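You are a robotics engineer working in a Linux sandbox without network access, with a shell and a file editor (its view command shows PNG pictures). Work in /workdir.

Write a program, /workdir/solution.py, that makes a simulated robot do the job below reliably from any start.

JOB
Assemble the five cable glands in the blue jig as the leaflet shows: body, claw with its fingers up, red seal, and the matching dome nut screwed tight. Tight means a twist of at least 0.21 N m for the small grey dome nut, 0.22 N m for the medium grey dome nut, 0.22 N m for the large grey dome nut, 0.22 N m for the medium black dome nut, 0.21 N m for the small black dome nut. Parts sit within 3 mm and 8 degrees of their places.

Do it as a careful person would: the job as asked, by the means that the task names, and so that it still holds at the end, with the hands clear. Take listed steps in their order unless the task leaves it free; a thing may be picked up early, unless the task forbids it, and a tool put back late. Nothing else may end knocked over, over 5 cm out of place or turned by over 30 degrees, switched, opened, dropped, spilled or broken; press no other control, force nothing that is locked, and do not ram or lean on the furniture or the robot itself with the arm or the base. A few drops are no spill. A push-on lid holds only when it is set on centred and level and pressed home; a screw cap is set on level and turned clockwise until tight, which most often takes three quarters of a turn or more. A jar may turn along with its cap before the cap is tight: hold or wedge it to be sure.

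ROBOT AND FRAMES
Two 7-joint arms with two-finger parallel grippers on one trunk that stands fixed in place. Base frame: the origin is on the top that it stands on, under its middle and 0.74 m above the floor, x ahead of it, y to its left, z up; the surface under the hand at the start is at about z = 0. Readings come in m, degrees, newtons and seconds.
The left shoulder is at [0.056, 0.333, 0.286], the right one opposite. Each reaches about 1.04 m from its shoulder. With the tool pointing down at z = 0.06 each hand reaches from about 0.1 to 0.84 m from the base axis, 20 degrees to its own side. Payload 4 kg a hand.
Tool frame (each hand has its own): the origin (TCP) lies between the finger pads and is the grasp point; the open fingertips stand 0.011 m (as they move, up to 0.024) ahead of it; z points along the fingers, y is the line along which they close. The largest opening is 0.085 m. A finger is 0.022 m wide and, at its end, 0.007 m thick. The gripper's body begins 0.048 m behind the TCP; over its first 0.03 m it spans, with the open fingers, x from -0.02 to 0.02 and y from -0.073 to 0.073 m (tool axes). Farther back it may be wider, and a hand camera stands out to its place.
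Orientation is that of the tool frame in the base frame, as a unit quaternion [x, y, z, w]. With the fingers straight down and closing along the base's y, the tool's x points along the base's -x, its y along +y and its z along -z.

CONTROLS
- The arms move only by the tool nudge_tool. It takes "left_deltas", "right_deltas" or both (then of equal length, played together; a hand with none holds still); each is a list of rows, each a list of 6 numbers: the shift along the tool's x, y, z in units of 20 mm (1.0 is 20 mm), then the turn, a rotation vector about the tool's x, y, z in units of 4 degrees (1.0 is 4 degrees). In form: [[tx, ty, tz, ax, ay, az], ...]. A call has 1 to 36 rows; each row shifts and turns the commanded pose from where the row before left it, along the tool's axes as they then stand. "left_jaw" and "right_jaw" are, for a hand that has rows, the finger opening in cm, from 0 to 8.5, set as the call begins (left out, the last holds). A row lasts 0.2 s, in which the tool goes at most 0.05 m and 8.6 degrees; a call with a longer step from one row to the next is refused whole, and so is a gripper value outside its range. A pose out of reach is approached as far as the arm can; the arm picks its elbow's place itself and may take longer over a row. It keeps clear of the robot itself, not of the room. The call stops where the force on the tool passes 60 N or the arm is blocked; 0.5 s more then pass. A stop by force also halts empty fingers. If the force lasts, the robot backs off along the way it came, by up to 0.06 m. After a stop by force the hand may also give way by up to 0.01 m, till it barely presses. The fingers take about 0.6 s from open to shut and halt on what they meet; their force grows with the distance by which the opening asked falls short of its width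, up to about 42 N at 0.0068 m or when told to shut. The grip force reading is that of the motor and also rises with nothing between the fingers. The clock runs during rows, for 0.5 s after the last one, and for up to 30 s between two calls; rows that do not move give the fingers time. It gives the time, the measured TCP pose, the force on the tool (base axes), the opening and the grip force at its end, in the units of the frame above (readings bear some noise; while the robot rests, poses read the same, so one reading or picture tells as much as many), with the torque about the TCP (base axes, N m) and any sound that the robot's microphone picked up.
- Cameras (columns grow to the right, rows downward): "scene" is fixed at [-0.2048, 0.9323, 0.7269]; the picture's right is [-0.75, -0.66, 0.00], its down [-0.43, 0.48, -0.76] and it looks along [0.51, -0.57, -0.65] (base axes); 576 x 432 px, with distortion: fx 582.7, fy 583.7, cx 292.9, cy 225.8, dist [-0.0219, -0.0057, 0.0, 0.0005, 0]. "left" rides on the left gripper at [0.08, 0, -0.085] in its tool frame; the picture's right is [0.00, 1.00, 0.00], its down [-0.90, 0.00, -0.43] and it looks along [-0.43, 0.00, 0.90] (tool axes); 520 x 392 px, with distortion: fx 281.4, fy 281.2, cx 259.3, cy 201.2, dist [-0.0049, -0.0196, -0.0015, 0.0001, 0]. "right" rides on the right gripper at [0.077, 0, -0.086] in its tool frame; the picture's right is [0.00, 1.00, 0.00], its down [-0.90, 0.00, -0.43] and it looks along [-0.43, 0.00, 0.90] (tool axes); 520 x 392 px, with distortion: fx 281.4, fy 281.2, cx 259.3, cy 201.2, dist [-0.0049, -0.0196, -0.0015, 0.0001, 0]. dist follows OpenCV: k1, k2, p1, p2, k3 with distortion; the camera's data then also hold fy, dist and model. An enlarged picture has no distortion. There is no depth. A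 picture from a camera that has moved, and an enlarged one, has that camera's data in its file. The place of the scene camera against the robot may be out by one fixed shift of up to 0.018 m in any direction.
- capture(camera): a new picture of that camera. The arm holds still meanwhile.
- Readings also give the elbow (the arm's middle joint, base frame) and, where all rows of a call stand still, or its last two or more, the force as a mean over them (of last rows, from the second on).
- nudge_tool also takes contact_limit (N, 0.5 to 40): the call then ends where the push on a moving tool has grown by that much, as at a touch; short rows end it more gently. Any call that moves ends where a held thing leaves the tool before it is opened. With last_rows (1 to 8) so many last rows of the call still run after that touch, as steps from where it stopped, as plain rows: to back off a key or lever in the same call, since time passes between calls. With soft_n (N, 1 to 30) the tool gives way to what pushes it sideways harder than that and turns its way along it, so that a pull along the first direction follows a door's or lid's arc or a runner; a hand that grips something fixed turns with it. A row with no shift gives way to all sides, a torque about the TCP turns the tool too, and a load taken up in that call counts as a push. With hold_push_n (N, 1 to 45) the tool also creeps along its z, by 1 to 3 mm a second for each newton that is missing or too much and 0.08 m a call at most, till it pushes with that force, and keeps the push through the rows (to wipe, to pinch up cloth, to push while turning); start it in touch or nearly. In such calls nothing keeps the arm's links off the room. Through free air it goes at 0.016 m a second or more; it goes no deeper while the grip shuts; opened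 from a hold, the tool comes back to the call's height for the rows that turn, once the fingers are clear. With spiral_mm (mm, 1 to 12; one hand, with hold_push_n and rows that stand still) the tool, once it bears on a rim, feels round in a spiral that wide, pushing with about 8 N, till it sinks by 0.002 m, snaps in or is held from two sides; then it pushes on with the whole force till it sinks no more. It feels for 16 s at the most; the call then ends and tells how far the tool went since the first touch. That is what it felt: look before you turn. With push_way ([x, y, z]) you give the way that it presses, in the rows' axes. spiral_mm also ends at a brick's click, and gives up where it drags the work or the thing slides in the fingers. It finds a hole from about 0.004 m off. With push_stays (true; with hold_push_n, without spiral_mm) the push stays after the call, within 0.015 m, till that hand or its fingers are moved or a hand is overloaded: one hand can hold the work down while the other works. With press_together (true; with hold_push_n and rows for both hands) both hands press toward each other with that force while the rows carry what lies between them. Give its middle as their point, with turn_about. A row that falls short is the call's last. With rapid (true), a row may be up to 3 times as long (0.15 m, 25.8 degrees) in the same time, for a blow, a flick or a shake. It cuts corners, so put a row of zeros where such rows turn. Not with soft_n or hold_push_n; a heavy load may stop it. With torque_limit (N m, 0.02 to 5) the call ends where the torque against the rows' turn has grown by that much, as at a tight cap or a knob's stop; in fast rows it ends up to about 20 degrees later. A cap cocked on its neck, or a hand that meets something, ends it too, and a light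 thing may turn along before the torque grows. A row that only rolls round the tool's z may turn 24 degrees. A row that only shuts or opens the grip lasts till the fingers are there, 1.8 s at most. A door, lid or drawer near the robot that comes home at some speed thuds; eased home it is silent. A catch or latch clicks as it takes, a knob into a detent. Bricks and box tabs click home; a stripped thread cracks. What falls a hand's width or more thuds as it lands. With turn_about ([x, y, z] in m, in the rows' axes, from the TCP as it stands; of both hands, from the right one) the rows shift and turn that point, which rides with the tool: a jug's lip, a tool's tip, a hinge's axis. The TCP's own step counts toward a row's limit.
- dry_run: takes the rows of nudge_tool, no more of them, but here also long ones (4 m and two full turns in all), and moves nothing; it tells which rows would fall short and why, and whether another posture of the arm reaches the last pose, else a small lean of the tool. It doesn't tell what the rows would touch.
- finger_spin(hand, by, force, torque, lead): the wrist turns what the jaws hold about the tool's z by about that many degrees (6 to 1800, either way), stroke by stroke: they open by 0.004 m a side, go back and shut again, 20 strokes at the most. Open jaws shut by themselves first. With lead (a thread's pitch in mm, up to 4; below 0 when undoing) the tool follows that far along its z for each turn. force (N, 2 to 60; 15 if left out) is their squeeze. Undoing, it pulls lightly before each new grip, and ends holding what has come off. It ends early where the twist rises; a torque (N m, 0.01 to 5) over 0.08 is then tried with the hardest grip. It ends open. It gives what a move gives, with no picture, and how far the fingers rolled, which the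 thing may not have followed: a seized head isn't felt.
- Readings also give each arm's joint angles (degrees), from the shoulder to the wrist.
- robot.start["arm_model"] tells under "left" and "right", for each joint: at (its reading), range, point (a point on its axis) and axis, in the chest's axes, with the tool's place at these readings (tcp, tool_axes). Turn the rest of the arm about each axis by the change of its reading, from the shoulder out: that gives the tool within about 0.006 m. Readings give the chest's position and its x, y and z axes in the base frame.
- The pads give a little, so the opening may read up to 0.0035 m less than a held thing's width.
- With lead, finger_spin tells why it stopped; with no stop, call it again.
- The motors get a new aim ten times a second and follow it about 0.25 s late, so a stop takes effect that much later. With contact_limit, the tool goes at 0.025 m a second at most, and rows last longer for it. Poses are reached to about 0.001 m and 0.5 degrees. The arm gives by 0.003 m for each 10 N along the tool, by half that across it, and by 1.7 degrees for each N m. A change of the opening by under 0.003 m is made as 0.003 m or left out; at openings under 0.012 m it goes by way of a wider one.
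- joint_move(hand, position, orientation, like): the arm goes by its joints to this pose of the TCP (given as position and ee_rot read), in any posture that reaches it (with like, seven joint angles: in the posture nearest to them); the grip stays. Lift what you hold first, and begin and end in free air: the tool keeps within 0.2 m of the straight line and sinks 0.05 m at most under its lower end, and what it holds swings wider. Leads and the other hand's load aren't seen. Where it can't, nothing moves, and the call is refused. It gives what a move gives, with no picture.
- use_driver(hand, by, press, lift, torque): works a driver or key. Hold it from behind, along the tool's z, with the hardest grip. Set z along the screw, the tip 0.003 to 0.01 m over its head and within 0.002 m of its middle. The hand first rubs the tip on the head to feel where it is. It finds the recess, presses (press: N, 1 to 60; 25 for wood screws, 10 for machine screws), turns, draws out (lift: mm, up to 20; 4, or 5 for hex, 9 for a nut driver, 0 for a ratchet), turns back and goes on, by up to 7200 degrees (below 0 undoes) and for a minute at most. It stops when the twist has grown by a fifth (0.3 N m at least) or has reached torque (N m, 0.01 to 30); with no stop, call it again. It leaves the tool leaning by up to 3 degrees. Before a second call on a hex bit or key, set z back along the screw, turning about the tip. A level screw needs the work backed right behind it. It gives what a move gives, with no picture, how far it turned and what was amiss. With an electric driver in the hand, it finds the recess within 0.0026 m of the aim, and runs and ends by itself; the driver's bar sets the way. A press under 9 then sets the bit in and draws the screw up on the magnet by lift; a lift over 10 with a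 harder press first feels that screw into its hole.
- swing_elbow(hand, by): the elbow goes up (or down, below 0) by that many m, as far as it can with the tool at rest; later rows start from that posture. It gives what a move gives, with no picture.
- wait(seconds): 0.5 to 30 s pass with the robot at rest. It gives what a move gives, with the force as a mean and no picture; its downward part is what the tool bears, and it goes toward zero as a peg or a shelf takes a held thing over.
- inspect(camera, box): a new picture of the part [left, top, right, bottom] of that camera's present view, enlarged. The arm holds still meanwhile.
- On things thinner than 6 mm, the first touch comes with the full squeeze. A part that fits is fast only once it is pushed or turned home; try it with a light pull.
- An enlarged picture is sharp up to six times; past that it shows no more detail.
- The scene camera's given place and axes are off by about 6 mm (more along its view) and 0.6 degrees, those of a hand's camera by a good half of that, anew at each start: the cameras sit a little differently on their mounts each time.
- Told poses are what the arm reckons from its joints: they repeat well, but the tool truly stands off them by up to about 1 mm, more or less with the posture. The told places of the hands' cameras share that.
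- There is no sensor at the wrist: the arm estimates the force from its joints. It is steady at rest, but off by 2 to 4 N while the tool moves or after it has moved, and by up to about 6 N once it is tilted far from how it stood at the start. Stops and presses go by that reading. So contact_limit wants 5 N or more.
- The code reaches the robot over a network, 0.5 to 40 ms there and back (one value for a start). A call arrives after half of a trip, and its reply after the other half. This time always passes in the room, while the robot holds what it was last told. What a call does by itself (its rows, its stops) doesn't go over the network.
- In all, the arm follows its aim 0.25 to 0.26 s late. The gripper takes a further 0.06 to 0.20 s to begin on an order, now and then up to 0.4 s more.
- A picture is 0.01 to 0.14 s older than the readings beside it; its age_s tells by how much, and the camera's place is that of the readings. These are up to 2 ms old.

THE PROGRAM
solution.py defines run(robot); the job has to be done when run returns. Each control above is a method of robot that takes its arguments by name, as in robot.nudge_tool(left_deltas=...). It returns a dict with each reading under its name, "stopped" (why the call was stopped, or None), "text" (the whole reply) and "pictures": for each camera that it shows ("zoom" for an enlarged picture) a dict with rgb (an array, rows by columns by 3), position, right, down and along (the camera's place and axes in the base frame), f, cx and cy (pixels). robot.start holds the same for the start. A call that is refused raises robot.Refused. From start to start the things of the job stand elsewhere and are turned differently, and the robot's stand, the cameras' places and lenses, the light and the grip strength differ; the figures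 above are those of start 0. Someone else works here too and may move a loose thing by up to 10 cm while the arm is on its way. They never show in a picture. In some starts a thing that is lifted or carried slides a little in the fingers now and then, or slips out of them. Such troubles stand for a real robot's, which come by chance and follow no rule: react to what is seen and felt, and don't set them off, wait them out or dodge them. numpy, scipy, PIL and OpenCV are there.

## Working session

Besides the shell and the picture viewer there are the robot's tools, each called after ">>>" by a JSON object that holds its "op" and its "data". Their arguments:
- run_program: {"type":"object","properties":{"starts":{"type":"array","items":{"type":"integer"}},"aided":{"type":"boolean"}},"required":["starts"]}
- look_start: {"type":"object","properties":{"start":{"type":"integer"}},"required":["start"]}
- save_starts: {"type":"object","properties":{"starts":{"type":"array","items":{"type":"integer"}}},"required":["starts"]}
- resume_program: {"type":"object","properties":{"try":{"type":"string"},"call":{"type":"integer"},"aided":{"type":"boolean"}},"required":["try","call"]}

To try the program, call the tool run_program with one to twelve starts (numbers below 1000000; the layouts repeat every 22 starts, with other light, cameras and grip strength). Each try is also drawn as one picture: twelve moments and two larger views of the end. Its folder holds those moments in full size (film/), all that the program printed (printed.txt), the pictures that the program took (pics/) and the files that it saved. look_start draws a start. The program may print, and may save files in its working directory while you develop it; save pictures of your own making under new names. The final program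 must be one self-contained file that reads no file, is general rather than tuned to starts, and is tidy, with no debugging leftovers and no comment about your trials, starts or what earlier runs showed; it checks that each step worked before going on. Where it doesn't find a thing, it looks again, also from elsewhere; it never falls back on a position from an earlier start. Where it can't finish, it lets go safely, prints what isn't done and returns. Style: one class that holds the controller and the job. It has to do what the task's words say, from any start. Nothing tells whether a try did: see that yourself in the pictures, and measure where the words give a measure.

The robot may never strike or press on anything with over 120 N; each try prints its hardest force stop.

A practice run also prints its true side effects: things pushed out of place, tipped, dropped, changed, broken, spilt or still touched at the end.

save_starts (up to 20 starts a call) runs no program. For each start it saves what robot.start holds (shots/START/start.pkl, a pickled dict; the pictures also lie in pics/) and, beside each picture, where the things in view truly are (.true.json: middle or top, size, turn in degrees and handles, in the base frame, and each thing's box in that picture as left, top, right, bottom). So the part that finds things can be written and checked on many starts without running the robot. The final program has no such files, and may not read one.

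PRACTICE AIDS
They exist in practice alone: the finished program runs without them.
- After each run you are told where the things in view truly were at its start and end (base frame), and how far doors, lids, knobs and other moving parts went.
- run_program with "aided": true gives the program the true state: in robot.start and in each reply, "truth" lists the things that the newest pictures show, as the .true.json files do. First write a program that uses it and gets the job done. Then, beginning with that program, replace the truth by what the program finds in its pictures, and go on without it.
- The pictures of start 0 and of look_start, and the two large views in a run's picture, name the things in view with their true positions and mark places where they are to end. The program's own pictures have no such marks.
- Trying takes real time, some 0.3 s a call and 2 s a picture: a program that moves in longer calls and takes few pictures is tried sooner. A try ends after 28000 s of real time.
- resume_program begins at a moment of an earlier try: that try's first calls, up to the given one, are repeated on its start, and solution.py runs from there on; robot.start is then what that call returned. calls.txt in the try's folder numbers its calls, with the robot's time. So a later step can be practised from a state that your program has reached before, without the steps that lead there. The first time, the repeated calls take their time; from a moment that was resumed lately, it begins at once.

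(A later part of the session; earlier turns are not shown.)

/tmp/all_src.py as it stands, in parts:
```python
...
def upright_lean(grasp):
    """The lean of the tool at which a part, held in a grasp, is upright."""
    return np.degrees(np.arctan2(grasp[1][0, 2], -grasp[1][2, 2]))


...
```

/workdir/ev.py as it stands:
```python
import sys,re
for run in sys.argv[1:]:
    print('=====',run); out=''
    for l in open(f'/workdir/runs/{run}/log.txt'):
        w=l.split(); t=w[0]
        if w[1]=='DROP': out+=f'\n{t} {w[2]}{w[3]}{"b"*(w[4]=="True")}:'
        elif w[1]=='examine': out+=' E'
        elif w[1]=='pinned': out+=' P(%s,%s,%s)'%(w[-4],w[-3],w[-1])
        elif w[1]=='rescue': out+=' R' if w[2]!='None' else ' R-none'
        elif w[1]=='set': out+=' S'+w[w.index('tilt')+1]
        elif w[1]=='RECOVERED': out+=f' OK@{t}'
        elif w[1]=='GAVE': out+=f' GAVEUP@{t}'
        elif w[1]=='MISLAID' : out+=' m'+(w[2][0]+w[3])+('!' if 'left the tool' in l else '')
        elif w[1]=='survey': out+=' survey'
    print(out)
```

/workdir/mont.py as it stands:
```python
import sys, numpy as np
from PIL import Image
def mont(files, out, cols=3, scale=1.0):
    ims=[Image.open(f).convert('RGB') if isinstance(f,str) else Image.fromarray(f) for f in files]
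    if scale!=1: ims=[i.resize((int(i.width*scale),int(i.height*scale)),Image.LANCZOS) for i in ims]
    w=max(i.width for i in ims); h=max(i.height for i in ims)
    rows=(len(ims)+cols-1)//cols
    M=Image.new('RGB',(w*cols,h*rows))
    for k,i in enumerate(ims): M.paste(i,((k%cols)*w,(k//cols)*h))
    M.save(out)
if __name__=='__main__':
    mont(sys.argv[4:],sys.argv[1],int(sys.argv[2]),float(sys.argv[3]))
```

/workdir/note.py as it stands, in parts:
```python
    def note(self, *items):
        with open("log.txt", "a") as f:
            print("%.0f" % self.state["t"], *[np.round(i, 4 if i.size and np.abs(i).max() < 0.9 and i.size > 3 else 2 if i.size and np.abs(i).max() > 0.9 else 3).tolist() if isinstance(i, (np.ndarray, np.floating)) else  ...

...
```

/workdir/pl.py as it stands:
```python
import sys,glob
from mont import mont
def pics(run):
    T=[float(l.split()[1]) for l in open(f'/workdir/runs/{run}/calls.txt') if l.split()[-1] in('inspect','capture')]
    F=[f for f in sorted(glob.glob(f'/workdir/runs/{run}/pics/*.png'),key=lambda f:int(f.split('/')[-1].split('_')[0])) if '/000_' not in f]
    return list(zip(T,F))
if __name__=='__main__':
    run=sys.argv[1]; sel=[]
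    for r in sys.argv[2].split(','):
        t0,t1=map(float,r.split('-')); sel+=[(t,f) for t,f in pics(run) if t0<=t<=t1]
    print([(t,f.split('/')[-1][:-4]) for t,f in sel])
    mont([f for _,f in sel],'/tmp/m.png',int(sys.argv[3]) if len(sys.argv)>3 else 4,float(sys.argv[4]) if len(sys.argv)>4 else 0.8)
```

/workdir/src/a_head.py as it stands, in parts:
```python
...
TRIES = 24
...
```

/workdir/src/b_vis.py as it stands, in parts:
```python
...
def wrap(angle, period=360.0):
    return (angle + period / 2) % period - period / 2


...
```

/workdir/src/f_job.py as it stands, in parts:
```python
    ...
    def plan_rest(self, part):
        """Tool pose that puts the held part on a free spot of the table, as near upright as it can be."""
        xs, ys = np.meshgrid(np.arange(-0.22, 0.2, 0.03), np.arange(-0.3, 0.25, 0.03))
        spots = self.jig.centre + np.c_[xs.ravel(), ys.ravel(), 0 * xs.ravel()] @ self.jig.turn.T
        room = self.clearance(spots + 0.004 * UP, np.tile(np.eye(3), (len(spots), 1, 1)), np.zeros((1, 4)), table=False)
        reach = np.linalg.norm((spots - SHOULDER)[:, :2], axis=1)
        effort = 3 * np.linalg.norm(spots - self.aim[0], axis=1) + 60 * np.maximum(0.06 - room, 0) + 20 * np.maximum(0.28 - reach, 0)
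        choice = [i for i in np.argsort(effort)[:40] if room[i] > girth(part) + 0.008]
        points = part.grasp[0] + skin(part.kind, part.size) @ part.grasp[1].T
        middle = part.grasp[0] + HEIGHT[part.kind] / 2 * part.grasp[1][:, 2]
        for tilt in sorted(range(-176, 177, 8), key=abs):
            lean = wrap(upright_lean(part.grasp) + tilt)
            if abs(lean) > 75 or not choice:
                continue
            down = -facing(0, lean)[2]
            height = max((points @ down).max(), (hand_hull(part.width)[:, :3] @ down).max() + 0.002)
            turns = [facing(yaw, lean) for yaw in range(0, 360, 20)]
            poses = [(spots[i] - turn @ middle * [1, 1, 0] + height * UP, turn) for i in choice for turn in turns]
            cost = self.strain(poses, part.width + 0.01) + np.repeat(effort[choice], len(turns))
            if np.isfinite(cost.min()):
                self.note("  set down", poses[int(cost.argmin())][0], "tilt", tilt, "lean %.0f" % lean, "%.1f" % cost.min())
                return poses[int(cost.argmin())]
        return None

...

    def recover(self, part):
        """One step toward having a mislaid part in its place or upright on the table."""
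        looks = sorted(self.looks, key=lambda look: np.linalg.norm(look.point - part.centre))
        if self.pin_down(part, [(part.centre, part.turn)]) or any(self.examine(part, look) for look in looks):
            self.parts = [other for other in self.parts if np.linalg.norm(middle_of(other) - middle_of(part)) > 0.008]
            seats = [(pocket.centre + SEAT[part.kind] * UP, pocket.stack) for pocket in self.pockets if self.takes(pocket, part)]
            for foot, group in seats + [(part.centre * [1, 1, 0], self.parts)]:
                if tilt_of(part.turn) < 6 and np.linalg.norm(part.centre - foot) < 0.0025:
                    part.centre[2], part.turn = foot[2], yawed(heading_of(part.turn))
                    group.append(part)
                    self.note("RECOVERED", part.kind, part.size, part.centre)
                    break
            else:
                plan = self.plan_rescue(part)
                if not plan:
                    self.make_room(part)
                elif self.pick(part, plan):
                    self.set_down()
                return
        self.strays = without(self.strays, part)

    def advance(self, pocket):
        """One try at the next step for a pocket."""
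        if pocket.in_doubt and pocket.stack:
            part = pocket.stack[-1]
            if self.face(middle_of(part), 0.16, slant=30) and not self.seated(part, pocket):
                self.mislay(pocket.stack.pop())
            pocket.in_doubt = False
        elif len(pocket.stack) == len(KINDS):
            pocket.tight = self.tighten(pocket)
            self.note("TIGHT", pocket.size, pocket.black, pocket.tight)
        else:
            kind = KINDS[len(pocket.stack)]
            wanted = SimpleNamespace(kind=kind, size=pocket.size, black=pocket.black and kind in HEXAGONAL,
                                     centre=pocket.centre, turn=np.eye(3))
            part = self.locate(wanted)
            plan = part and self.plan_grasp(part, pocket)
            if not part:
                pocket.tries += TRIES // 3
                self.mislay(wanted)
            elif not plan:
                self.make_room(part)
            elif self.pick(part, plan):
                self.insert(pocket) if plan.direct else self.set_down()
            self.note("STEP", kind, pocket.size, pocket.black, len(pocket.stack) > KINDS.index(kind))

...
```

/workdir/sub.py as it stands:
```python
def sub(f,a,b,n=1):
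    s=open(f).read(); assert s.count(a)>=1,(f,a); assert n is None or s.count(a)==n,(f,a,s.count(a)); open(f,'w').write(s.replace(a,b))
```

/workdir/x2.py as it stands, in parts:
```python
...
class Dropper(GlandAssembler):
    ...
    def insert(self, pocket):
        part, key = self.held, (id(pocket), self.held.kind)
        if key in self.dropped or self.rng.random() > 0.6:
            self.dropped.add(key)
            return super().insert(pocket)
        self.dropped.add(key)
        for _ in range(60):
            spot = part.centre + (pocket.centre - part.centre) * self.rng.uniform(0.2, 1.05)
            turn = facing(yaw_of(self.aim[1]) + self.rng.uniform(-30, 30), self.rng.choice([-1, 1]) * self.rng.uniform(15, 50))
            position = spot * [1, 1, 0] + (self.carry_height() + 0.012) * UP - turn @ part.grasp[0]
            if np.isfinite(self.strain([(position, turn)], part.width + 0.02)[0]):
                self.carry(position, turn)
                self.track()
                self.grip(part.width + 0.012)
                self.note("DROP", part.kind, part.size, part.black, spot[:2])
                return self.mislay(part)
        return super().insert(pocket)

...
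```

```bash
cd /workdir; python3 - <<'E'
from sub import sub
f='src/f_job.py'
sub(f,'''        for tilt in sorted(range(-176, 177, 8), key=abs):
            lean = wrap(upright_lean(part.grasp) + tilt)
            if abs(lean) > 75 or not choice:
                continue
''','''        upright = upright_lean(part.grasp)
        for lean in sorted([np.clip(upright, -75, 75), *range(-75, 76, 5)], key=lambda lean: abs(wrap(lean - upright))) if choice else ():
''')
sub(f,'"tilt", tilt, "lean','"tilt", round(wrap(lean - upright)), "lean')
sub('x2.py','''        if key in self.dropped or self.rng.random() > 0.6:
            self.dropped.add(key)
''','''        if key in self.dropped or self.rng.random() > 0.45:
            if key not in self.dropped and self.rng.random() < 0.5:
                a = self.rng.uniform(0, 6.3); e = self.rng.uniform(0.0012, 0.0025) * np.array([np.cos(a), np.sin(a), 0])
                part.grasp = part.grasp[0] + e, part.grasp[1]
                self.note("ERROR", part.kind, part.size, e * 1000)
            self.dropped.add(key)
''')
sub('x2.py','''    def recover(self, part):
        super''','''    def advance(self, pocket):
        if self.state["t"] > 2300:
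            pocket.tries = TRIES
            return
        super().advance(pocket)

    def recover(self, part):
        super''')
E
./build.sh; (python3 mock.py 1 2 & python3 mock.py 3 4; wait); ./build.sh x2.py
```

```text
3 placed 20 tight 5 t 1071 calls 540 pics 198 staged 3 cpu 11 []
1 placed 20 tight 5 t 1052 calls 532 pics 193 staged 2 cpu 11 []
2 placed 20 tight 5 t 999 calls 515 pics 194 staged 2 cpu 10 []
4 placed 20 tight 5 t 998 calls 514 pics 193 staged 2 cpu 11 []
```

>>> {"op": "run_program", "data": {"starts": [26,27,28,31], "aided": true}}

```text
start 26: the program crashed; ended at 125 s after 83 calls; force stops 0; side effects: cg body3 is still touched; picture: runs/027_start26/film.png
truly, at the start (base frame, m): small grey gland body middle [0.337, 0.148, 0.015], turned 3.0 degrees; small claw middle [0.179, 0.649, 0.009], turned -40.0 degrees; small seal middle [0.192, 0.223, 0.008], turned -51.0 degrees; medium grey gland body middle [0.414, 0.598, 0.015], turned 90.0 degrees; medium claw middle [0.33, 0.639, 0.009], turned -120.0 degrees; medium seal middle [0.15, 0.383, 0.008], turned 143.0 degrees; large grey gland body middle [0.387, 0.366, 0.015], turned -63.0 degrees; large claw middle [0.403, 0.677, 0.009], turned -1.0 degrees; large seal middle [0.441, 0.181, 0.008], turned -5.0 degrees; medium black gland body middle [0.365, 0.517, 0.015], turned -12.0 degrees; medium claw middle [0.172, 0.458, 0.009], turned -4.0 degrees; medium seal middle [0.122, 0.605, 0.008], turned -88.0 degrees; small black gland body middle [0.366, 0.251, 0.015], turned 174.0 degrees; small claw middle [0.174, 0.526, 0.009], turned -31.0 degrees; small seal middle [0.413, 0.117, 0.008], turned -81.0 degrees; small grey dome nut middle [0.205,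 0.301, 0.012], turned -102.0 degrees
truly, at the end (base frame, m): small grey gland body middle [0.337, 0.148, 0.015], turned 3.0 degrees; small claw middle [0.179, 0.649, 0.009], turned -40.0 degrees; small seal middle [0.192, 0.223, 0.008], turned -51.0 degrees; medium grey gland body middle [0.414, 0.598, 0.015], turned 90.0 degrees; medium claw middle [0.33, 0.639, 0.009], turned -120.0 degrees; medium seal middle [0.15, 0.383, 0.008], turned 143.0 degrees; large grey gland body middle [0.384, 0.33, 0.123], turned -105.0 degrees; large claw middle [0.403, 0.677, 0.009], turned -1.0 degrees; large seal middle [0.441, 0.181, 0.008], turned -5.0 degrees; medium black gland body middle [0.365, 0.517, 0.015], turned -12.0 degrees; medium claw middle [0.172, 0.458, 0.009], turned -4.0 degrees; medium seal middle [0.122, 0.605, 0.008], turned -88.0 degrees; small black gland body middle [0.366, 0.251, 0.015], turned 174.0 degrees; small claw middle [0.174, 0.526, 0.009], turned -31.0 degrees; small seal middle [0.413, 0.117, 0.008], turned -81.0 degrees; small grey dome nut middle [0.205, 0.301, 0.012], turned -102.0 degrees
Traceback (most recent call last):
  File "solution.py", line 1739, in run
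    job.assemble()
    ~~~~~~~~~~~~^^
  File "solution.py", line 1644, in assemble
    self.work()
    ~~~~~~~~~^^
  File "solution.py", line 1653, in work
    self.recover(self.strays[-1])
    ~~~~~~~~~~~~^^^^^^^^^^^^^^^^^
  File "solution.py", line 1727, in recover
    super().recover(part)
    ~~~~~~~~~~~~~~~^^^^^^
  File "solution.py", line 1610, in recover
    self.set_down()
    ~~~~~~~~~~~~~^^
  File "solution.py", line 1443, in set_down
    trouble = self.carry(position + self.carry_height() * UP, turn)
  File "solution.py", line 1426, in carry
    return self.move(start + 0.06 * UP, step=0.02) or self.fly(position + 0.06 * UP, turn) or self.move(position)
                                                      ~~~~~~~~^^^^^^^^^^^^^^^^^^^^^^^^^^^^
  File "solution.py", line 906, in fly
    self.state = self.robot.joint_move(hand="left", position=stops[1].tolist(), like=joints[1].tolist(),
                 ~~~~~~~~~~~~~~~~~~~~~^^^^^^^^^^^^^^^^^^^^^^^^^^^^^^^^^^^^^^^^^^^^^^^^^^^^^^^^^^^^^^^^^^
Refused: it found no way there; nothing moved

start 27: the program ran to its end; ended at 1196 s after 622 calls; force stops 0; side effects: none; picture: runs/027_start27/film.png
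truly, at the start (base frame, m): small grey gland body middle [0.201, 0.55, 0.015], turned 137.0 degrees; small claw middle [0.127, 0.529, 0.009], turned 69.0 degrees; small seal middle [0.14, 0.391, 0.008], turned -35.0 degrees; medium grey gland body middle [0.345, 0.753, 0.015], turned 25.0 degrees; medium claw middle [0.394, 0.337, 0.009], turned -119.0 degrees; medium seal middle [0.092, 0.681, 0.008], turned -85.0 degrees; large grey gland body middle [0.364, 0.511, 0.015], turned 77.0 degrees; large claw middle [0.115, 0.618, 0.009], turned 96.0 degrees; large seal middle [0.348, 0.267, 0.008], turned 135.0 degrees; medium black gland body middle [0.379, 0.631, 0.015], turned -90.0 degrees; medium claw middle [0.152, 0.7, 0.009], turned 58.0 degrees; small black gland body middle [0.209, 0.268, 0.015], turned -86.0 degrees; small claw middle [0.143, 0.183, 0.009], turned -101.0 degrees; small seal middle [0.195, 0.355, 0.008], turned 120.0 degrees; small grey dome nut middle [0.449, 0.679, 0.012], turned -87.0 degrees; medium grey dome nut middle [0.425, 0.27, 0.012], turned -56.0 degrees
truly, at the end (base frame, m): small grey gland body middle [0.292, 0.649, 0.021], turned 150.0 degrees; small claw middle [0.292, 0.648, 0.035], turned 31.0 degrees; small seal middle [0.14, 0.391, 0.008], turned -35.0 degrees; medium grey gland body middle [0.292, 0.572, 0.021], turned -30.0 degrees; medium claw middle [0.291, 0.573, 0.035], turned -60.0 degrees; medium seal middle [0.092, 0.681, 0.008], turned -85.0 degrees; large grey gland body middle [0.292, 0.495, 0.021], turned 90.0 degrees; large claw middle [0.291, 0.494, 0.035], turned 98.0 degrees; large seal middle [0.291, 0.494, 0.04], turned -139.0 degrees; medium black gland body middle [0.404, 0.658, 0.021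], turned -117.0 degrees; medium claw middle [0.215, 0.564, 0.009], turned 72.0 degrees; small black gland body middle [0.099, 0.271, 0.015], turned -52.0 degrees; small claw middle [0.143, 0.183, 0.009], turned -101.0 degrees; small seal middle [0.292, 0.648, 0.04], turned 172.0 degrees; small grey dome nut middle [0.292, 0.649, 0.046], turned -31.0 degrees; medium grey dome nut middle [0.292, 0.572, 0.046], turned 15.0 degrees

start 28: the program crashed; ended at 334 s after 195 calls; force stops 0; side effects: cg body4 is still touched; picture: runs/027_start28/film.png
truly, at the start (base frame, m): small grey gland body middle [0.397, 0.556, 0.015], turned -28.0 degrees; small claw middle [0.082, 0.555, 0.009], turned 76.0 degrees; small seal middle [0.209, 0.253, 0.008], turned -178.0 degrees; medium grey gland body middle [0.311, 0.687, 0.015], turned 109.0 degrees; medium claw middle [0.107, 0.198, 0.009], turned -115.0 degrees; medium seal middle [0.152, 0.392, 0.008], turned -59.0 degrees; large grey gland body middle [0.402, 0.243, 0.015], turned -158.0 degrees; large claw middle [0.117, 0.498, 0.009], turned 132.0 degrees; large seal middle [0.024, 0.198, 0.008], turned -38.0 degrees; medium black gland body middle [0.113, 0.691, 0.015], turned 110.0 degrees; medium claw middle [0.182, 0.623, 0.009], turned -22.0 degrees; medium seal middle [0.207, 0.697, 0.008], turned 123.0 degrees; small black gland body middle [0.245, 0.202, 0.015], turned -107.0 degrees; small seal middle [0.471, 0.336, 0.008], turned 167.0 degrees; small grey dome nut middle [0.209, 0.503, 0.012], turned -46.0 degrees; medium grey dome nut middle [0.414, 0.338, 0.012], turned 72.0 degrees
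truly, at the end (base frame, m): small grey gland body middle [0.397, 0.556, 0.015], turned -28.0 degrees; small seal middle [0.209, 0.253, 0.008], turned -178.0 degrees; medium grey gland body middle [0.292, 0.522, 0.021], turned 88.0 degrees; medium claw middle [0.107, 0.198, 0.009], turned -115.0 degrees; medium seal middle [0.151, 0.394, 0.008], turned -55.0 degrees; large grey gland body middle [0.292, 0.445, 0.021], turned 90.0 degrees; large claw middle [0.117, 0.498, 0.009], turned 132.0 degrees; large seal middle [0.024, 0.198, 0.008], turned -38.0 degrees; medium black gland body middle [0.196, 0.48, 0.122], turned 102.0 degrees; medium claw middle [0.182, 0.623, 0.009], turned -22.0 degrees; medium seal middle [0.207, 0.697, 0.008], turned 123.0 degrees; small black gland body middle [0.245, 0.202, 0.015], turned -107.0 degrees; small seal middle [0.471, 0.336, 0.008], turned 167.0 degrees; small grey dome nut middle [0.209, 0.503, 0.012], turned -46.0 degrees; medium grey dome nut middle [0.414, 0.338, 0.012], turned 72.0 degrees; large grey dome nut middle [0.436, 0.469, 0.012], turned -111.0 degrees
Traceback (most recent call last):
  File "solution.py", line 1739, in run
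    job.assemble()
    ~~~~~~~~~~~~^^
  File "solution.py", line 1644, in assemble
    self.work()
    ~~~~~~~~~^^
  File "solution.py", line 1653, in work
    self.recover(self.strays[-1])
    ~~~~~~~~~~~~^^^^^^^^^^^^^^^^^
  File "solution.py", line 1727, in recover
    super().recover(part)
    ~~~~~~~~~~~~~~~^^^^^^
  File "solution.py", line 1610, in recover
    self.set_down()
    ~~~~~~~~~~~~~^^
  File "solution.py", line 1443, in set_down
    trouble = self.carry(position + self.carry_height() * UP, turn)
  File "solution.py", line 1426, in carry
    return self.move(start + 0.06 * UP, step=0.02) or self.fly(position + 0.06 * UP, turn) or self.move(position)
                                                      ~~~~~~~~^^^^^^^^^^^^^^^^^^^^^^^^^^^^
  File "solution.py", line 906, in fly
    self.state = self.robot.joint_move(hand="left", position=stops[1].tolist(), like=joints[1].tolist(),
                 ~~~~~~~~~~~~~~~~~~~~~^^^^^^^^^^^^^^^^^^^^^^^^^^^^^^^^^^^^^^^^^^^^^^^^^^^^^^^^^^^^^^^^^^
Refused: it found no way there; nothing moved

start 31: the program ran to its end; ended at 1738 s after 903 calls; force stops 0; side effects: cg nut1 on the floor; picture: runs/027_start31/film.png
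truly, at the start (base frame, m): small grey gland body middle [0.37, 0.178, 0.015], turned -10.0 degrees; small claw middle [0.264, 0.693, 0.009], turned 143.0 degrees; small seal middle [0.144, 0.57, 0.008], turned 103.0 degrees; medium grey gland body middle [0.434, 0.551, 0.015], turned -133.0 degrees; medium claw middle [0.166, 0.467, 0.009], turned 176.0 degrees; large grey gland body middle [0.388, 0.395, 0.015], turned -65.0 degrees; large claw middle [0.211, 0.639, 0.009], turned -89.0 degrees; large seal middle [0.052, 0.12, 0.008], turned -120.0 degrees; medium black gland body middle [0.32, 0.635, 0.015], turned -108.0 degrees; medium claw middle [0.404, 0.646, 0.009], turned 86.0 degrees; medium seal middle [0.187, 0.405, 0.008], turned -91.0 degrees; small black gland body middle [0.438, 0.475, 0.015], turned 97.0 degrees; small claw middle [0.218, 0.518, 0.009], turned -73.0 degrees; small seal middle [0.158, 0.308, 0.008], turned -36.0 degrees; small grey dome nut middle [0.485, 0.644, 0.012], turned 179.0 degrees; medium grey dome nut middle [0.356, 0.481, 0.012], turned -12.0 degrees
truly, at the end (base frame, m): small grey gland body middle [0.292, 0.549, 0.021], turned 30.0 degrees; small claw middle [0.293, 0.241, 0.035], turned 61.0 degrees; small seal middle [0.293, 0.547, 0.04], turned 72.0 degrees; medium grey gland body middle [0.292, 0.472, 0.021], turned -150.0 degrees; medium claw middle [0.292, 0.472, 0.035], turned 61.0 degrees; medium seal middle [0.291, 0.316, 0.04], turned 111.0 degrees; large grey gland body middle [0.292, 0.395, 0.021], turned 150.0 degrees; large claw middle [0.291, 0.396, 0.035], turned -64.0 degrees; large seal middle [0.291, 0.395, 0.04], turned -104.0 degrees; medium black gland body middle [0.292, 0.318,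 0.021], turned 30.0 degrees; medium claw middle [0.292, 0.317, 0.035], turned 41.0 degrees; medium seal middle [0.292, 0.472, 0.04], turned 85.0 degrees; small black gland body middle [0.292, 0.241, 0.021], turned -150.0 degrees; small claw middle [0.292, 0.548, 0.035], turned -77.0 degrees; small seal middle [0.293, 0.242, 0.04], turned 172.0 degrees; medium grey dome nut middle [0.292, 0.472, 0.046], turned 0.0 degrees
```

```bash
cd /workdir; python3 ev.py 027_start26 027_start27 027_start28 027_start31; tail -12 runs/027_start26/log.txt | cut -c1-200; tail -12 runs/027_start28/log.txt | cut -c1-200; grep -h -A4 -E 'ERROR' runs/027_*/log.txt | grep -E 'ERROR' | wc -l; grep -h -B1 -A3 feel runs/027_*/log.txt | cut -c1-400
```

```text
===== 027_start26
 survey
86 body2: mb2 E P(171,0.86,1.0) R S-74
===== 027_start27
 survey
104 body1: mb1 E P(105,0.78,0.7) R S0 mb1 P(0,0.83,0.6) OK@182 survey survey mb1 E E E E E E E E E GAVEUP@426
492 body0b: mb0 E P(87,0.43,-13.9) E E E E E E P(14,0.44,15.9) E E GAVEUP@659
680 claw2: mc2 E P(0,0.73,0.8) OK@700
740 seal2: ms2 E P(2,0.86,-0.0) OK@765
801 claw1: mc1 E P(178,0.67,9.1) R-none P(179,0.58,9.1) R-none P(179,0.57,8.9) R-none P(179,0.58,8.6) R-none P(175,0.63,8.3) R-none P(179,0.59,8.9) R-none P(179,0.58,8.7) R-none P(178,0.57,9.1) R-none S0
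1032 claw0: mc0 E P(0,0.71,6.7) R S0 mc0 P(0,0.75,1.1) OK@1078
===== 027_start28
 survey
82 body2: mb2 E P(180,0.74,22.1) R S-50 S-51 mb2 P(5,0.81,1.3) R S0 mb2 P(0,0.81,0.8) OK@190 mb1 P(0,0.77,0.2) OK@238
285 body1b: mb1 E P(180,0.62,1.0) R S-55
===== 027_start31
 survey
85 body2: mb2 P(112,0.48,33.6) E E P(105,0.72,0.6) R S0 mb2 P(1,0.85,0.6) OK@168
237 body1b: mb1 E P(180,0.76,1.6) R S-65 mb1 P(3,0.68,-0.1) OK@299
367 body0b: mb0 E P(105,0.76,0.5) R S-15 mb0 P(1,0.74,0.2) OK@429
469 claw2: mc2 E P(0,0.69,36.9) R S0 mc2 P(0,0.83,0.7) OK@533
581 seal2: ms2 E P(1,0.89,1.0) OK@608
665 claw1: mc1 E P(89,0.74,1.3) R S0 mc1 P(0,0.78,0.7) OK@723
770 seal1: ms1 E P(75,0.79,0.8) R S0 ms1 P(1,0.89,0.6) OK@831 S0
934 claw0: mc0 P(164,0.55,5.1) R-none P(6,0.47,25.7) E P(13,0.50,22.1) P(89,0.72,0.8) R S0 mc0 P(0,0.73,0.6) OK@1025 S0 S0
1233 nut1b: mn1 E P(74,0.61,6.9) R mn1! E E E P(70,0.45,-21.2) E E E E E E GAVEUP@1474
1494 nut0: mn0 E E E E E P(101,0.44,22.8) E E E E GAVEUP@1710
86   MISLAID body 2 [0.35, 0.377, 0.054] None
86 STEP body 2 False False
88   close [([0.355, 0.343, 0.044], 22, 0.32), ([0.361, 0.349, 0.075], 169, 0.31), ([0.361, 0.344, 0.072], 162, 0.27)]
91 examine body 2 [0.292, 0.375, 0.0] [([0.35, 0.34, 0.032], 171, 0.93), ([0.35, 0.338, 0.028], 161, 0.77), ([0.352, 0.341, 0.05], 164, 0.74)]
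99   close [([0.35, 0.34, 0.034], 171, 0.91), ([0.344, 0.339, 0.012], 21, 0.62), ([0.348, 0.342, 0.011], 11, 0.59)]
106   close [([0.35, 0.34, 0.034], 171, 0.86), ([0.342, 0.337, 0.004], 21, 0.51), ([0.351, 0.332, -0.002], 24, 0.49)]
106   pinned [0.35, 0.34, 0.034] tilt 171 0.86 low 1.0
106   rescue ('18.49', np.float64(0.0519), 0.066, 149, [-0.007, -0.001, 0.003])
121   lower left 0.4 [-0.324, -0.023] [-1.1, -0.3, -0.7] None
123   grip 0.5 24.9 0.58 [0.11, 0.04]
124   set down [0.06, 0.625, 0.033] tilt -74 lean 75 3.6
124   carry by joints
285   MISLAID body 1 [0.274, 0.399, 0.061] None
285 STEP body 1 True False
288   close [([0.298, 0.436, 0.076], 164, 0.38), ([0.287, 0.459, 0.051], 54, 0.29), ([0.285, 0.428, 0.046], 28, 0.27)]
291 examine body 1 [0.292, 0.424, 0.0] [([0.176, 0.429, 0.025], 154, 0.62), ([0.292, 0.444, 0.032], 8, 0.59), ([0.281, 0.452, 0.034], 41, 0.55)]
303   close [([0.18, 0.428, 0.031], 179, 0.6), ([0.18, 0.428, 0.005], 1, 0.45), ([0.178, 0.429, 0.03], 155, 0.37)]
316   close [([0.18, 0.428, 0.031], 180, 0.62), ([0.18, 0.428, 0.005], 2, 0.4), ([0.177, 0.423, 0.003], 24, 0.34)]
316   pinned [0.18, 0.428, 0.031] tilt 180 0.62 low 1.0
316   rescue ('15.52', 0.042, 0.056, 130, [-0.01, -0.0, 0.008])
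330   lower left -0.2 [-0.14, -0.658] [0.2, -1.9, 1.5] None
331   grip 0.0 25.8 0.32 [1.56, -2.37]
333   set down [0.09, 0.672, 0.025] tilt -55 lean 75 1.8
333   carry by joints
10
449   lower left 3.1 [0.371, -0.424] [-0.4, 0.2, 0.0] stopped in row 5 (left hand): the force on the tool changed by as much as was asked; the commanded pose now lies on the row's line, as far along as the tool got
464   feel [1.7, 2.1, -4.8] [-0.2, -0.2, 0.3] stopped in row 1 (left hand): it sank and bears again, or is held from two sides; the commanded pose is now the measured one t: 464.0
left_position: [0.2916, 0.6478, 0.048]
left_ee_rot: [0.8, 0.6, 0.006, -0.008]
left_contact_force: [-0.2, -0.2, 0.3]
--
260   lower left 3.0 [0.119, -0.027] [0.8, -1.9, 2.0] stopped in row 5 (left hand): the force on the tool changed by as much as was asked; the commanded pose now lies on the row's line, as far along as the tool got
267   feel [-0.9, -1.0, -6.5] [0.1, -1.5, 2.3] stopped in row 1 (left hand): it sank and bears again, or is held from two sides; the commanded pose is now the measured one t: 267.0
left_position: [0.2922, 0.5218, 0.0454]
left_ee_rot: [0.934, 0.357, -0.003, -0.001]
left_contact_force: [0.1, -1.5, 2.3]
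--
214   lower left 2.8 [0.37, -0.792] [0.7, -0.9, 1.2] stopped in row 5 (left hand): the force on the tool changed by as much as was asked; the commanded pose now lies on the row's line, as far along as the tool got
220   feel [-0.3, -0.6, -5.3] [-0.1, -1.4, 1.1] stopped in row 1 (left hand): it sank and bears again, or is held from two sides; the commanded pose is now the measured one t: 219.8
left_position: [0.2914, 0.4712, 0.0472]
left_ee_rot: [0.987, 0.16, -0.004, 0.002]
left_contact_force: [-0.1, -1.4, 1.1]
--
342   lower left 3.1 [0.36, 0.579] [2.0, -1.5, -0.4] stopped in row 5 (left hand): the force on the tool changed by as much as was asked; the commanded pose now lies on the row's line, as far along as the tool got
350   feel [1.4, -1.0, -5.0] [1.3, -0.9, -0.8] stopped in row 1 (left hand): it sank and bears again, or is held from two sides; the commanded pose is now the measured one t: 349.9
left_position: [0.2918, 0.5476, 0.0486]
left_ee_rot: [0.988, 0.155, -0.002, 0.003]
left_contact_force: [1.3, -0.9, -0.8]
--
1124   lower left 5.9 [0.506, -0.187] [0.6, -0.8, -0.1] stopped in row 3 (left hand): the force on the tool changed by as much as was asked; the commanded pose now lies on the row's line, as far along as the tool got
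1141   feel [-1.2, 6.2, -6.9] [-0.4, -1.4, 5.9] None t: 1141.0
left_position: [0.2893, 0.2449, 0.0679]
left_ee_rot: [0.985, -0.174, 0.001, 0.002]
left_contact_force: [-0.4, -1.4, 5.9]
```

```bash
cd /workdir; awk '$1>=100 && $1<=440' runs/027_start27/log.txt | grep -v -E ' (survey|furniture) ' | cut -c1-200; grep survey runs/027_start27/log.txt | cut -c1-700
```

```text
100   grip -0.6 20.3 0.64 [-0.393, 0.113]
101   carry 0 1 7 gap 0.010
103   track 0.76 0.2 off [-0.372, -0.452, 0.082]
104 DROP body 1 False [0.311, 0.64]
104   MISLAID body 1 [0.31, 0.64, 0.06] None
104 STEP body 1 False False
108   close [([0.367, 0.639, 0.06], 94, 0.42), ([0.335, 0.63, 0.055], 73, 0.33), ([0.366, 0.633, 0.065], 112, 0.28)]
115   close [([0.368, 0.638, 0.055], 96, 0.27), ([0.335, 0.631, 0.057], 72, 0.23), ([0.35, 0.637, 0.069], 64, 0.21)]
123 examine body 1 [0.291, 0.705, 0.0] [([0.342, 0.623, 0.022], 107, 0.75), ([0.401, 0.636, -0.001], 17, 0.66), ([0.388, 0.631, 0.027], 157, 0.65)]
129   close [([0.342, 0.623, 0.024], 104, 0.75), ([0.39, 0.631, 0.002], 1, 0.57), ([0.39, 0.631, 0.026], 180, 0.57)]
137   close [([0.342, 0.623, 0.025], 105, 0.78), ([0.39, 0.631, 0.0], 0, 0.59), ([0.39, 0.631, 0.029], 179, 0.5)]
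137   pinned [0.342, 0.623, 0.025] tilt 105 0.78 low 0.7
137   rescue ('2.30', 0.042, 0.063, 65, [-0.005, 0.0, 0.018])
154   lower left -0.4 [-0.169, 0.143] [3.5, -0.8, 2.2] None
155   grip 6.5 21.0 0.45 [1.38, -0.03]
156   set down [0.36, 0.744, 0.021] tilt 0 lean 65 1.4
156   carry 0.1 1 20 gap 0.024
163   track 0.67 0.5 off [1.05, 0.61, 0.77]
166   lower left -0.8 [0.279, 0.128] [-1.5, 0.9, -0.5] None
166   track 0.80 0.2 off [0.779, 0.502, 0.833]
168   MISLAID body 1 [0.371, 0.734, 0.01] None
172   close [([0.37, 0.734, 0.002], 2, 0.85), ([0.37, 0.734, 0.039], 172, 0.52), ([0.375, 0.721, 0.01], 32, 0.52)]
182   close [([0.37, 0.735, 0.001], 0, 0.83), ([0.382, 0.732, -0.003], 22, 0.55), ([0.37, 0.735, 0.034], 177, 0.51)]
182   pinned [0.37, 0.735, 0.001] tilt 0 0.83 low 0.6
182 RECOVERED body 1 [0.37, 0.735, 0.0]
188 look body 1 [0.37, 0.735] body1:0.92 slant 1
188   refine body 0.90 [0.205, -0.033] off [0.088, -0.556, 0.054]
188   plan ('0.21', 0.014, np.True_, 0)
192   hover 0.81 [0.168, 0.514] off [0.01, -0.17, 0.216]
195   lower left -1.0 [-0.408, 0.299] [-0.8, 0.5, 0.8] None
197   grip -0.6 20.3 0.61 [0.615, 0.046]
198   carry 0 1 9 gap 0.012
201   track 0.81 0.1 off [-0.163, -0.139, 0.317]
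201   aside 6
201   refine pocket 0.88 [-0.202, -0.067] off [-0.352, -0.21, 0.491]
204   lower left -1.2 [-0.032, -0.332] [-0.6, 0.5, 0.9] None
204   track 0.81 0.3 off [-0.49, -0.05, 0.97]
206   seated body 1 0.82 [-0.046, -0.285] tilt 0.4 0.82
206 STEP body 1 False True
208 look body 1 [0.375, 0.632]  slant 1
294   MISLAID body 1 [0.375, 0.632, 0.0] None
294 STEP body 1 True False
302   close [([0.397, 0.649, 0.015], 87, 0.31), ([0.39, 0.635, 0.016], 92, 0.24), ([0.333, 0.614, 0.02], 107, 0.22)]
305 examine body 1 [0.291, 0.705, 0.0] [([0.384, 0.647, 0.037], 65, 0.57), ([0.289, 0.577, 0.059], 172, 0.52), ([0.397, 0.668, 0.053], 123, 0.47)]
312   close [([0.409, 0.671, 0.048], 115, 0.3), ([0.342, 0.655, 0.028], 89, 0.07)]
317   close [([0.292, 0.575, 0.057], 169, 0.37), ([0.286, 0.552, 0.038], 55, 0.33), ([0.276, 0.586, 0.035], 35, 0.28)]
321 examine body 1 [0.481, 0.705, 0.0] [([0.4, 0.645, 0.039], 66, 0.58), ([0.41, 0.668, 0.053], 121, 0.49), ([0.404, 0.647, 0.032], 33, 0.44)]
327   close [([0.408, 0.669, 0.037], 122, 0.41), ([0.4, 0.644, 0.036], 66, 0.39), ([0.403, 0.648, 0.027], 34, 0.34)]
332 examine body 1 [0.291, 0.475, 0.0] [([0.296, 0.496, 0.059], 170, 0.64), ([0.29, 0.493, 0.032], 11, 0.61), ([0.279, 0.501, 0.033], 39, 0.59)]
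339   close [([0.296, 0.496, 0.059], 172, 0.47), ([0.278, 0.501, 0.031], 37, 0.46), ([0.29, 0.494, 0.033], 10, 0.46)]
347   close [([0.279, 0.501, 0.028], 33, 0.36), ([0.296, 0.496, 0.054], 170, 0.33), ([0.276, 0.502, 0.045], 124, 0.23)]
357 examine body 1 [0.481, 0.475, 0.0] [([0.337, 0.511, 0.042], 76, 0.79), ([0.444, 0.637, 0.039], 66, 0.63), ([0.445, 0.653, 0.008], 66, 0.62)]
364   close [([0.344, 0.509, 0.065], 83, 0.4), ([0.335, 0.521, -0.006], 78, 0.26), ([0.361, 0.513, 0.013], 78, 0.17)]
368   close [([0.441, 0.623, 0.066], 68, 0.37), ([0.446, 0.643, 0.028], 67, 0.31), ([0.484, 0.652, 0.042], 67, 0.17)]
373 examine body 1 [0.081, 0.705, 0.0] [([0.243, 0.576, 0.008], 67, 0.29), ([0.249, 0.58, 0.02], 114, 0.28), ([0.114, 0.598, 0.003], 47, 0.27)]
379 examine body 1 [0.081, 0.475, 0.0] [([0.25, 0.488, 0.019], 110, 0.43), ([0.238, 0.494, 0.049], 110, 0.39), ([-0.112, 0.461, 0.048], 105, 0.39)]
386   close [([0.247, 0.493, 0.013], 95, 0.34), ([0.251, 0.489, 0.015], 106, 0.24), ([0.274, 0.501, -0.011], 88, 0.22)]
393 examine body 1 [0.291, 0.235, 0.0] [([0.256, 0.408, 0.01], 74, 0.48), ([0.265, 0.394, 0.041], 72, 0.44), ([0.344, 0.264, 0.03], 11, 0.42)]
400   close [([0.246, 0.409, 0.011], 107, 0.41), ([0.257, 0.405, 0.015], 71, 0.38), ([0.269, 0.386, 0.055], 69, 0.21)]
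405   close [([0.343, 0.272, 0.001], 16, 0.28), ([0.345, 0.264, 0.035], 10, 0.26), ([0.34, 0.279, 0.031], 52, 0.23)]
410 examine body 1 [0.481, 0.235, 0.0] [([0.604, 0.159, 0.044], 80, 0.05), ([0.613, 0.211, 0.008], 63, 0.03), ([0.604, 0.177, 0.008], 63, 0.03)]
417 examine body 1 [0.086, 0.213, 0.0] [([0.227, 0.383, 0.04], 69, 0.58), ([0.251, 0.408, 0.02], 109, 0.57), ([0.24, 0.379, 0.048], 107, 0.51)]
426   close [([0.251, 0.407, 0.019], 109, 0.39), ([0.223, 0.373, 0.051], 70, 0.35), ([0.242, 0.382, 0.045], 106, 0.29)]
426 GAVE UP body 1
432 look body 0 [0.199, 0.549] body0:0.83 slant 10
432   refine body 0.83 [-0.29, -0.256] off [-0.723, 0.001, -0.51]
432   plan ('0.44', 0.014, np.True_, 0)
438   hover 0.82 [-0.211, 0.518] off [-0.609, -0.256, 0.27]
67 survey body0(0.199,0.550):0.87 body0b(0.209,0.269):0.69 body1(0.343,0.754):0.83 body1b(0.375,0.632):0.75 body2(0.363,0.511):0.89 claw0(0.126,0.529):0.83 claw0(0.142,0.183):0.70 claw1(0.392,0.336):0.80 claw1(0.150,0.700):0.79 claw2(0.113,0.618):0.75 nut0(0.447,0.680):0.95 nut0b(0.380,0.423):0.69 nut1b(0.446,0.743):0.66 nut1(0.424,0.270):0.93 nut2(0.450,0.480):0.93 seal0(0.138,0.391):0.90 seal0(0.193,0.354):0.85 seal1(0.090,0.680):0.89 seal1(0.030,0.439):0.90 seal2(0.346,0.267):0.92
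256 survey body0(0.199,0.550):0.87 body0b(0.207,0.268):0.71 body0b(0.296,0.295):0.43 body2b(0.403,0.660):0.55 claw0(0.126,0.529):0.83 claw0(0.142,0.183):0.67 claw1(0.392,0.336):0.80 claw1(0.150,0.700):0.80 claw2(0.113,0.618):0.87 nut0b(0.380,0.423):0.69 nut0(0.447,0.679):0.93 nut1(0.424,0.270):0.93 nut1b(0.445,0.744):0.71 nut2(0.450,0.480):0.93 seal0(0.193,0.355):0.95 seal0(0.138,0.391):0.89 seal1(0.090,0.681):0.94 seal1(0.030,0.439):0.90 seal2(0.346,0.268):0.94
294 survey body0b(0.296,0.295):0.43 body0b(0.207,0.268):0.72 body0(0.199,0.549):0.85 body2b(0.401,0.660):0.56 claw0(0.126,0.529):0.83 claw0(0.142,0.183):0.69 claw1(0.392,0.336):0.80 claw1(0.150,0.700):0.80 claw2(0.113,0.618):0.87 nut0b(0.380,0.423):0.69 nut0(0.447,0.679):0.93 nut1(0.424,0.270):0.93 nut1b(0.445,0.744):0.72 nut2(0.450,0.480):0.93 seal0(0.193,0.355):0.95 seal0(0.138,0.391):0.89 seal1(0.090,0.681):0.94 seal1(0.030,0.439):0.92 seal2(0.346,0.268):0.94
```

View /workdir/runs/027_start27/film.png

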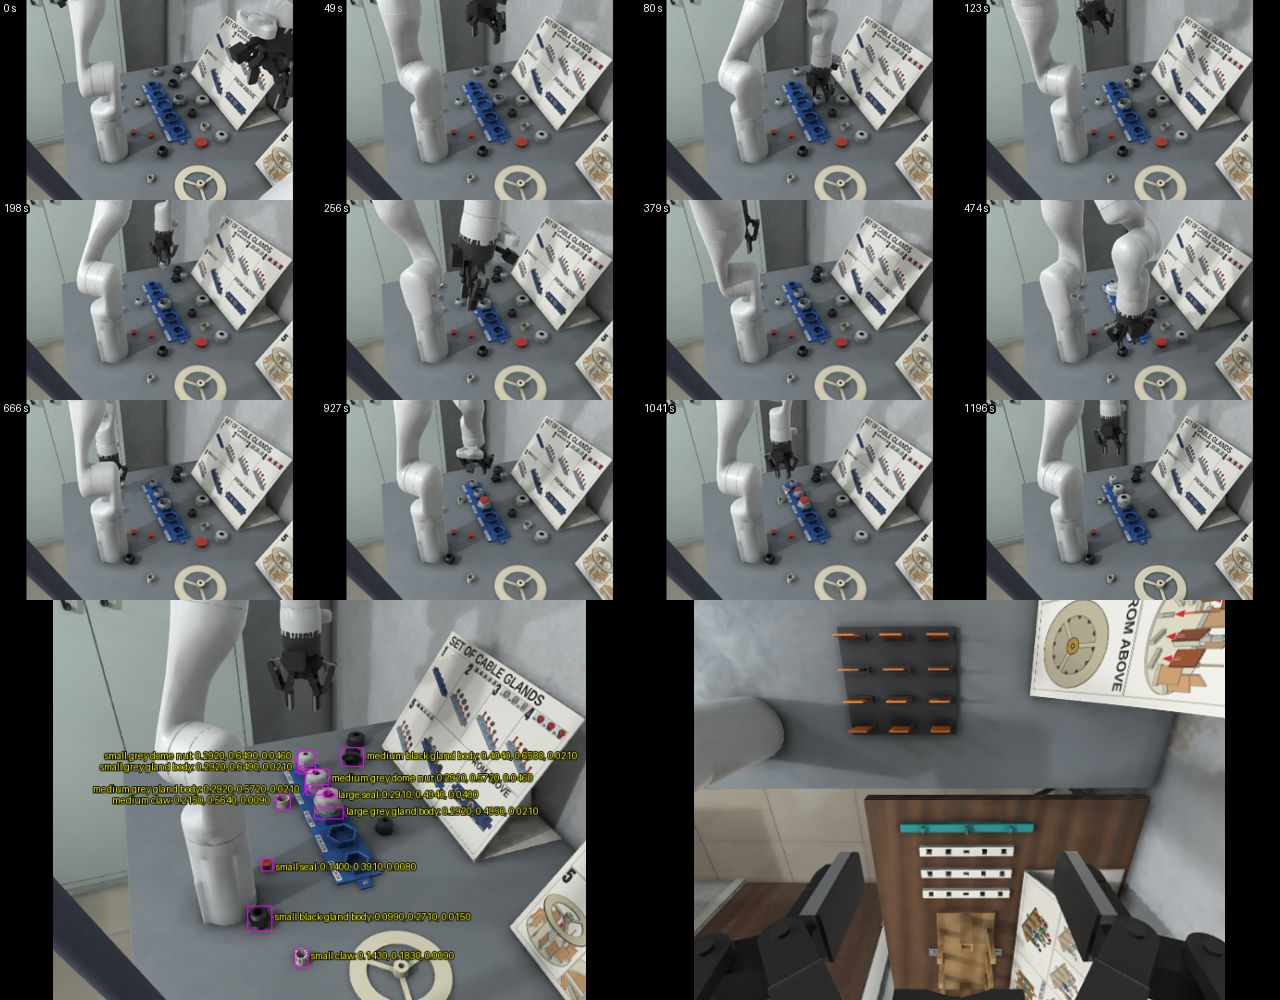

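```bash
cd /workdir; python3 pl.py 027_start27 128-156,207-209,300-328,495-530 4 0.8; awk '$1>=490 && $1<=660' runs/027_start27/log.txt | cut -c1-180
```

```text
[(128.9, '110_zoom'), (137.0, '113_zoom'), (154.7, '119_zoom'), (207.8, '156_zoom'), (301.7, '204_zoom'), (305.4, '206_zoom'), (312.0, '209_zoom'), (316.9, '211_zoom'), (321.4, '213_zoom'), (327.1, '215_zoom'), (495.4, '286_zoom'), (498.6, '288_zoom'), (503.9, '291_zoom'), (506.8, '293_zoom'), (511.7, '295_zoom'), (517.5, '297_zoom'), (524.4, '299_zoom')]
491   track 0.84 0.1 off [-0.95, 0.47, 0.48]
492 DROP body 0 True [0.267, 0.32]
492   MISLAID body 0 [0.266, 0.32, 0.06] None
492 STEP body 0 True False
495   close [([0.267, 0.344, 0.054], 74, 0.28), ([0.223, 0.324, 0.058], 83, 0.2), ([0.26, 0.329, 0.06], 97, 0.19)]
499 examine body 0 [0.291, 0.235, 0.0] [([0.13, 0.282, 0.043], 85, 0.88), ([0.112, 0.285, 0.013], 85, 0.87), ([0.114, 0.277, 0.007], 62, 0.81)]
504   close [([0.106, 0.287, 0.001], 80, 0.53), ([0.114, 0.275, 0.006], 62, 0.46), ([0.127, 0.284, 0.037], 85, 0.44)]
507   close [([0.106, 0.284, 0.004], 87, 0.43), ([0.111, 0.276, 0.004], 67, 0.39), ([0.127, 0.287, 0.034], 78, 0.33)]
507   pinned [0.106, 0.284, 0.004] tilt 87 0.43 low -13.9
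512 examine body 0 [0.291, 0.475, 0.0] [([0.288, 0.493, 0.034], 24, 0.73), ([0.286, 0.498, 0.033], 28, 0.68), ([0.293, 0.5, 0.032], 13, 0.68)]
518   close [([0.287, 0.492, 0.037], 28, 0.57), ([0.302, 0.497, 0.033], 8, 0.5), ([0.299, 0.499, 0.067], 156, 0.49)]
524   close [([0.287, 0.491, 0.038], 29, 0.38), ([0.3, 0.499, 0.07], 156, 0.33), ([0.303, 0.498, 0.036], 8, 0.32)]
535 examine body 0 [0.086, 0.213, 0.0] [([0.099, 0.262, 0.03], 23, 0.58), ([0.106, 0.272, -0.001], 15, 0.56), ([0.098, 0.271, 0.026], 143, 0.55)]
540   close [([0.097, 0.272, 0.013], 25, 0.43), ([0.099, 0.269, 0.029], 140, 0.43), ([0.104, 0.275, -0.002], 13, 0.42)]
544   close [([0.099, 0.271, 0.025], 170, 0.42), ([0.094, 0.277, 0.007], 31, 0.37), ([0.102, 0.276, -0.003], 13, 0.36)]
556   close [([0.245, 0.338, 0.007], 73, 0.44), ([0.199, 0.372, -0.013], 37, 0.31), ([0.253, 0.354, 0.013], 104, 0.29)]
568   close [([0.243, 0.34, 0.014], 73, 0.33), ([0.197, 0.374, -0.014], 40, 0.23), ([0.272, 0.321, -0.01], 40, 0.22)]
574 examine body 0 [0.481, 0.235, 0.0] [([0.398, 0.328, 0.059], 164, 0.11), ([0.387, 0.34, -0.001], 21, 0.11), ([0.395, 0.335, 0.028], 166, 0.1)]
582 examine body 0 [0.081, 0.475, 0.0] [([0.127, 0.296, 0.005], 57, 0.79), ([0.126, 0.316, 0.036], 56, 0.73), ([0.118, 0.323, 0.037], 55, 0.55)]
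591   close [([0.123, 0.309, 0.026], 53, 0.42), ([0.128, 0.282, -0.017], 56, 0.33), ([0.117, 0.323, 0.038], 54, 0.27)]
595 examine body 0 [0.481, 0.475, 0.0] [([0.338, 0.501, 0.043], 81, 0.69), ([0.338, 0.514, 0.01], 76, 0.37), ([0.368, 0.512, 0.04], 70, 0.25)]
600   close [([0.344, 0.497, 0.066], 79, 0.44), ([0.335, 0.516, -0.005], 77, 0.27), ([0.363, 0.516, 0.017], 84, 0.12)]
606   close [([0.342, 0.497, 0.055], 79, 0.32), ([0.336, 0.517, -0.001], 79, 0.23), ([0.362, 0.518, 0.018], 75, 0.14)]
613 examine body 0 [0.291, 0.705, 0.0] [([0.291, 0.571, 0.031], 13, 0.61), ([0.286, 0.577, 0.061], 170, 0.58), ([0.3, 0.566, 0.033], 41, 0.55)]
618   close [([0.291, 0.568, 0.024], 13, 0.47), ([0.292, 0.576, 0.061], 167, 0.35), ([0.276, 0.575, 0.035], 33, 0.34)]
625   close [([0.289, 0.567, 0.019], 14, 0.44), ([0.291, 0.576, 0.048], 167, 0.35), ([0.275, 0.573, 0.027], 30, 0.31)]
625   pinned [0.289, 0.567, 0.019] tilt 14 0.44 low 15.9
632   close [([0.405, 0.666, 0.038], 98, 0.27), ([0.439, 0.675, 0.032], 16, 0.21), ([0.436, 0.683, 0.067], 168, 0.21)]
637 examine body 0 [0.081, 0.705, 0.0] [([0.086, 0.679, 0.031], 29, 0.54), ([0.086, 0.678, -0.0], 15, 0.53), ([0.097, 0.688, 0.031], 19, 0.53)]
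643   close [([0.089, 0.679, 0.002], 10, 0.42), ([0.089, 0.688, 0.055], 164, 0.32), ([0.105, 0.693, 0.031], 29, 0.29)]
648   close [([0.246, 0.564, -0.006], 86, 0.31), ([0.251, 0.572, 0.015], 112, 0.31), ([0.223, 0.591, 0.036], 70, 0.3)]
653 examine body 0 [0.481, 0.705, 0.0] [([0.393, 0.649, 0.038], 59, 0.57), ([0.402, 0.645, 0.038], 56, 0.52), ([0.41, 0.67, 0.054], 125, 0.37)]
659   close [([0.392, 0.649, 0.038], 60, 0.39), ([0.41, 0.67, 0.055], 130, 0.31), ([0.401, 0.652, 0.05], 110, 0.27)]
659 GAVE UP body 0
```

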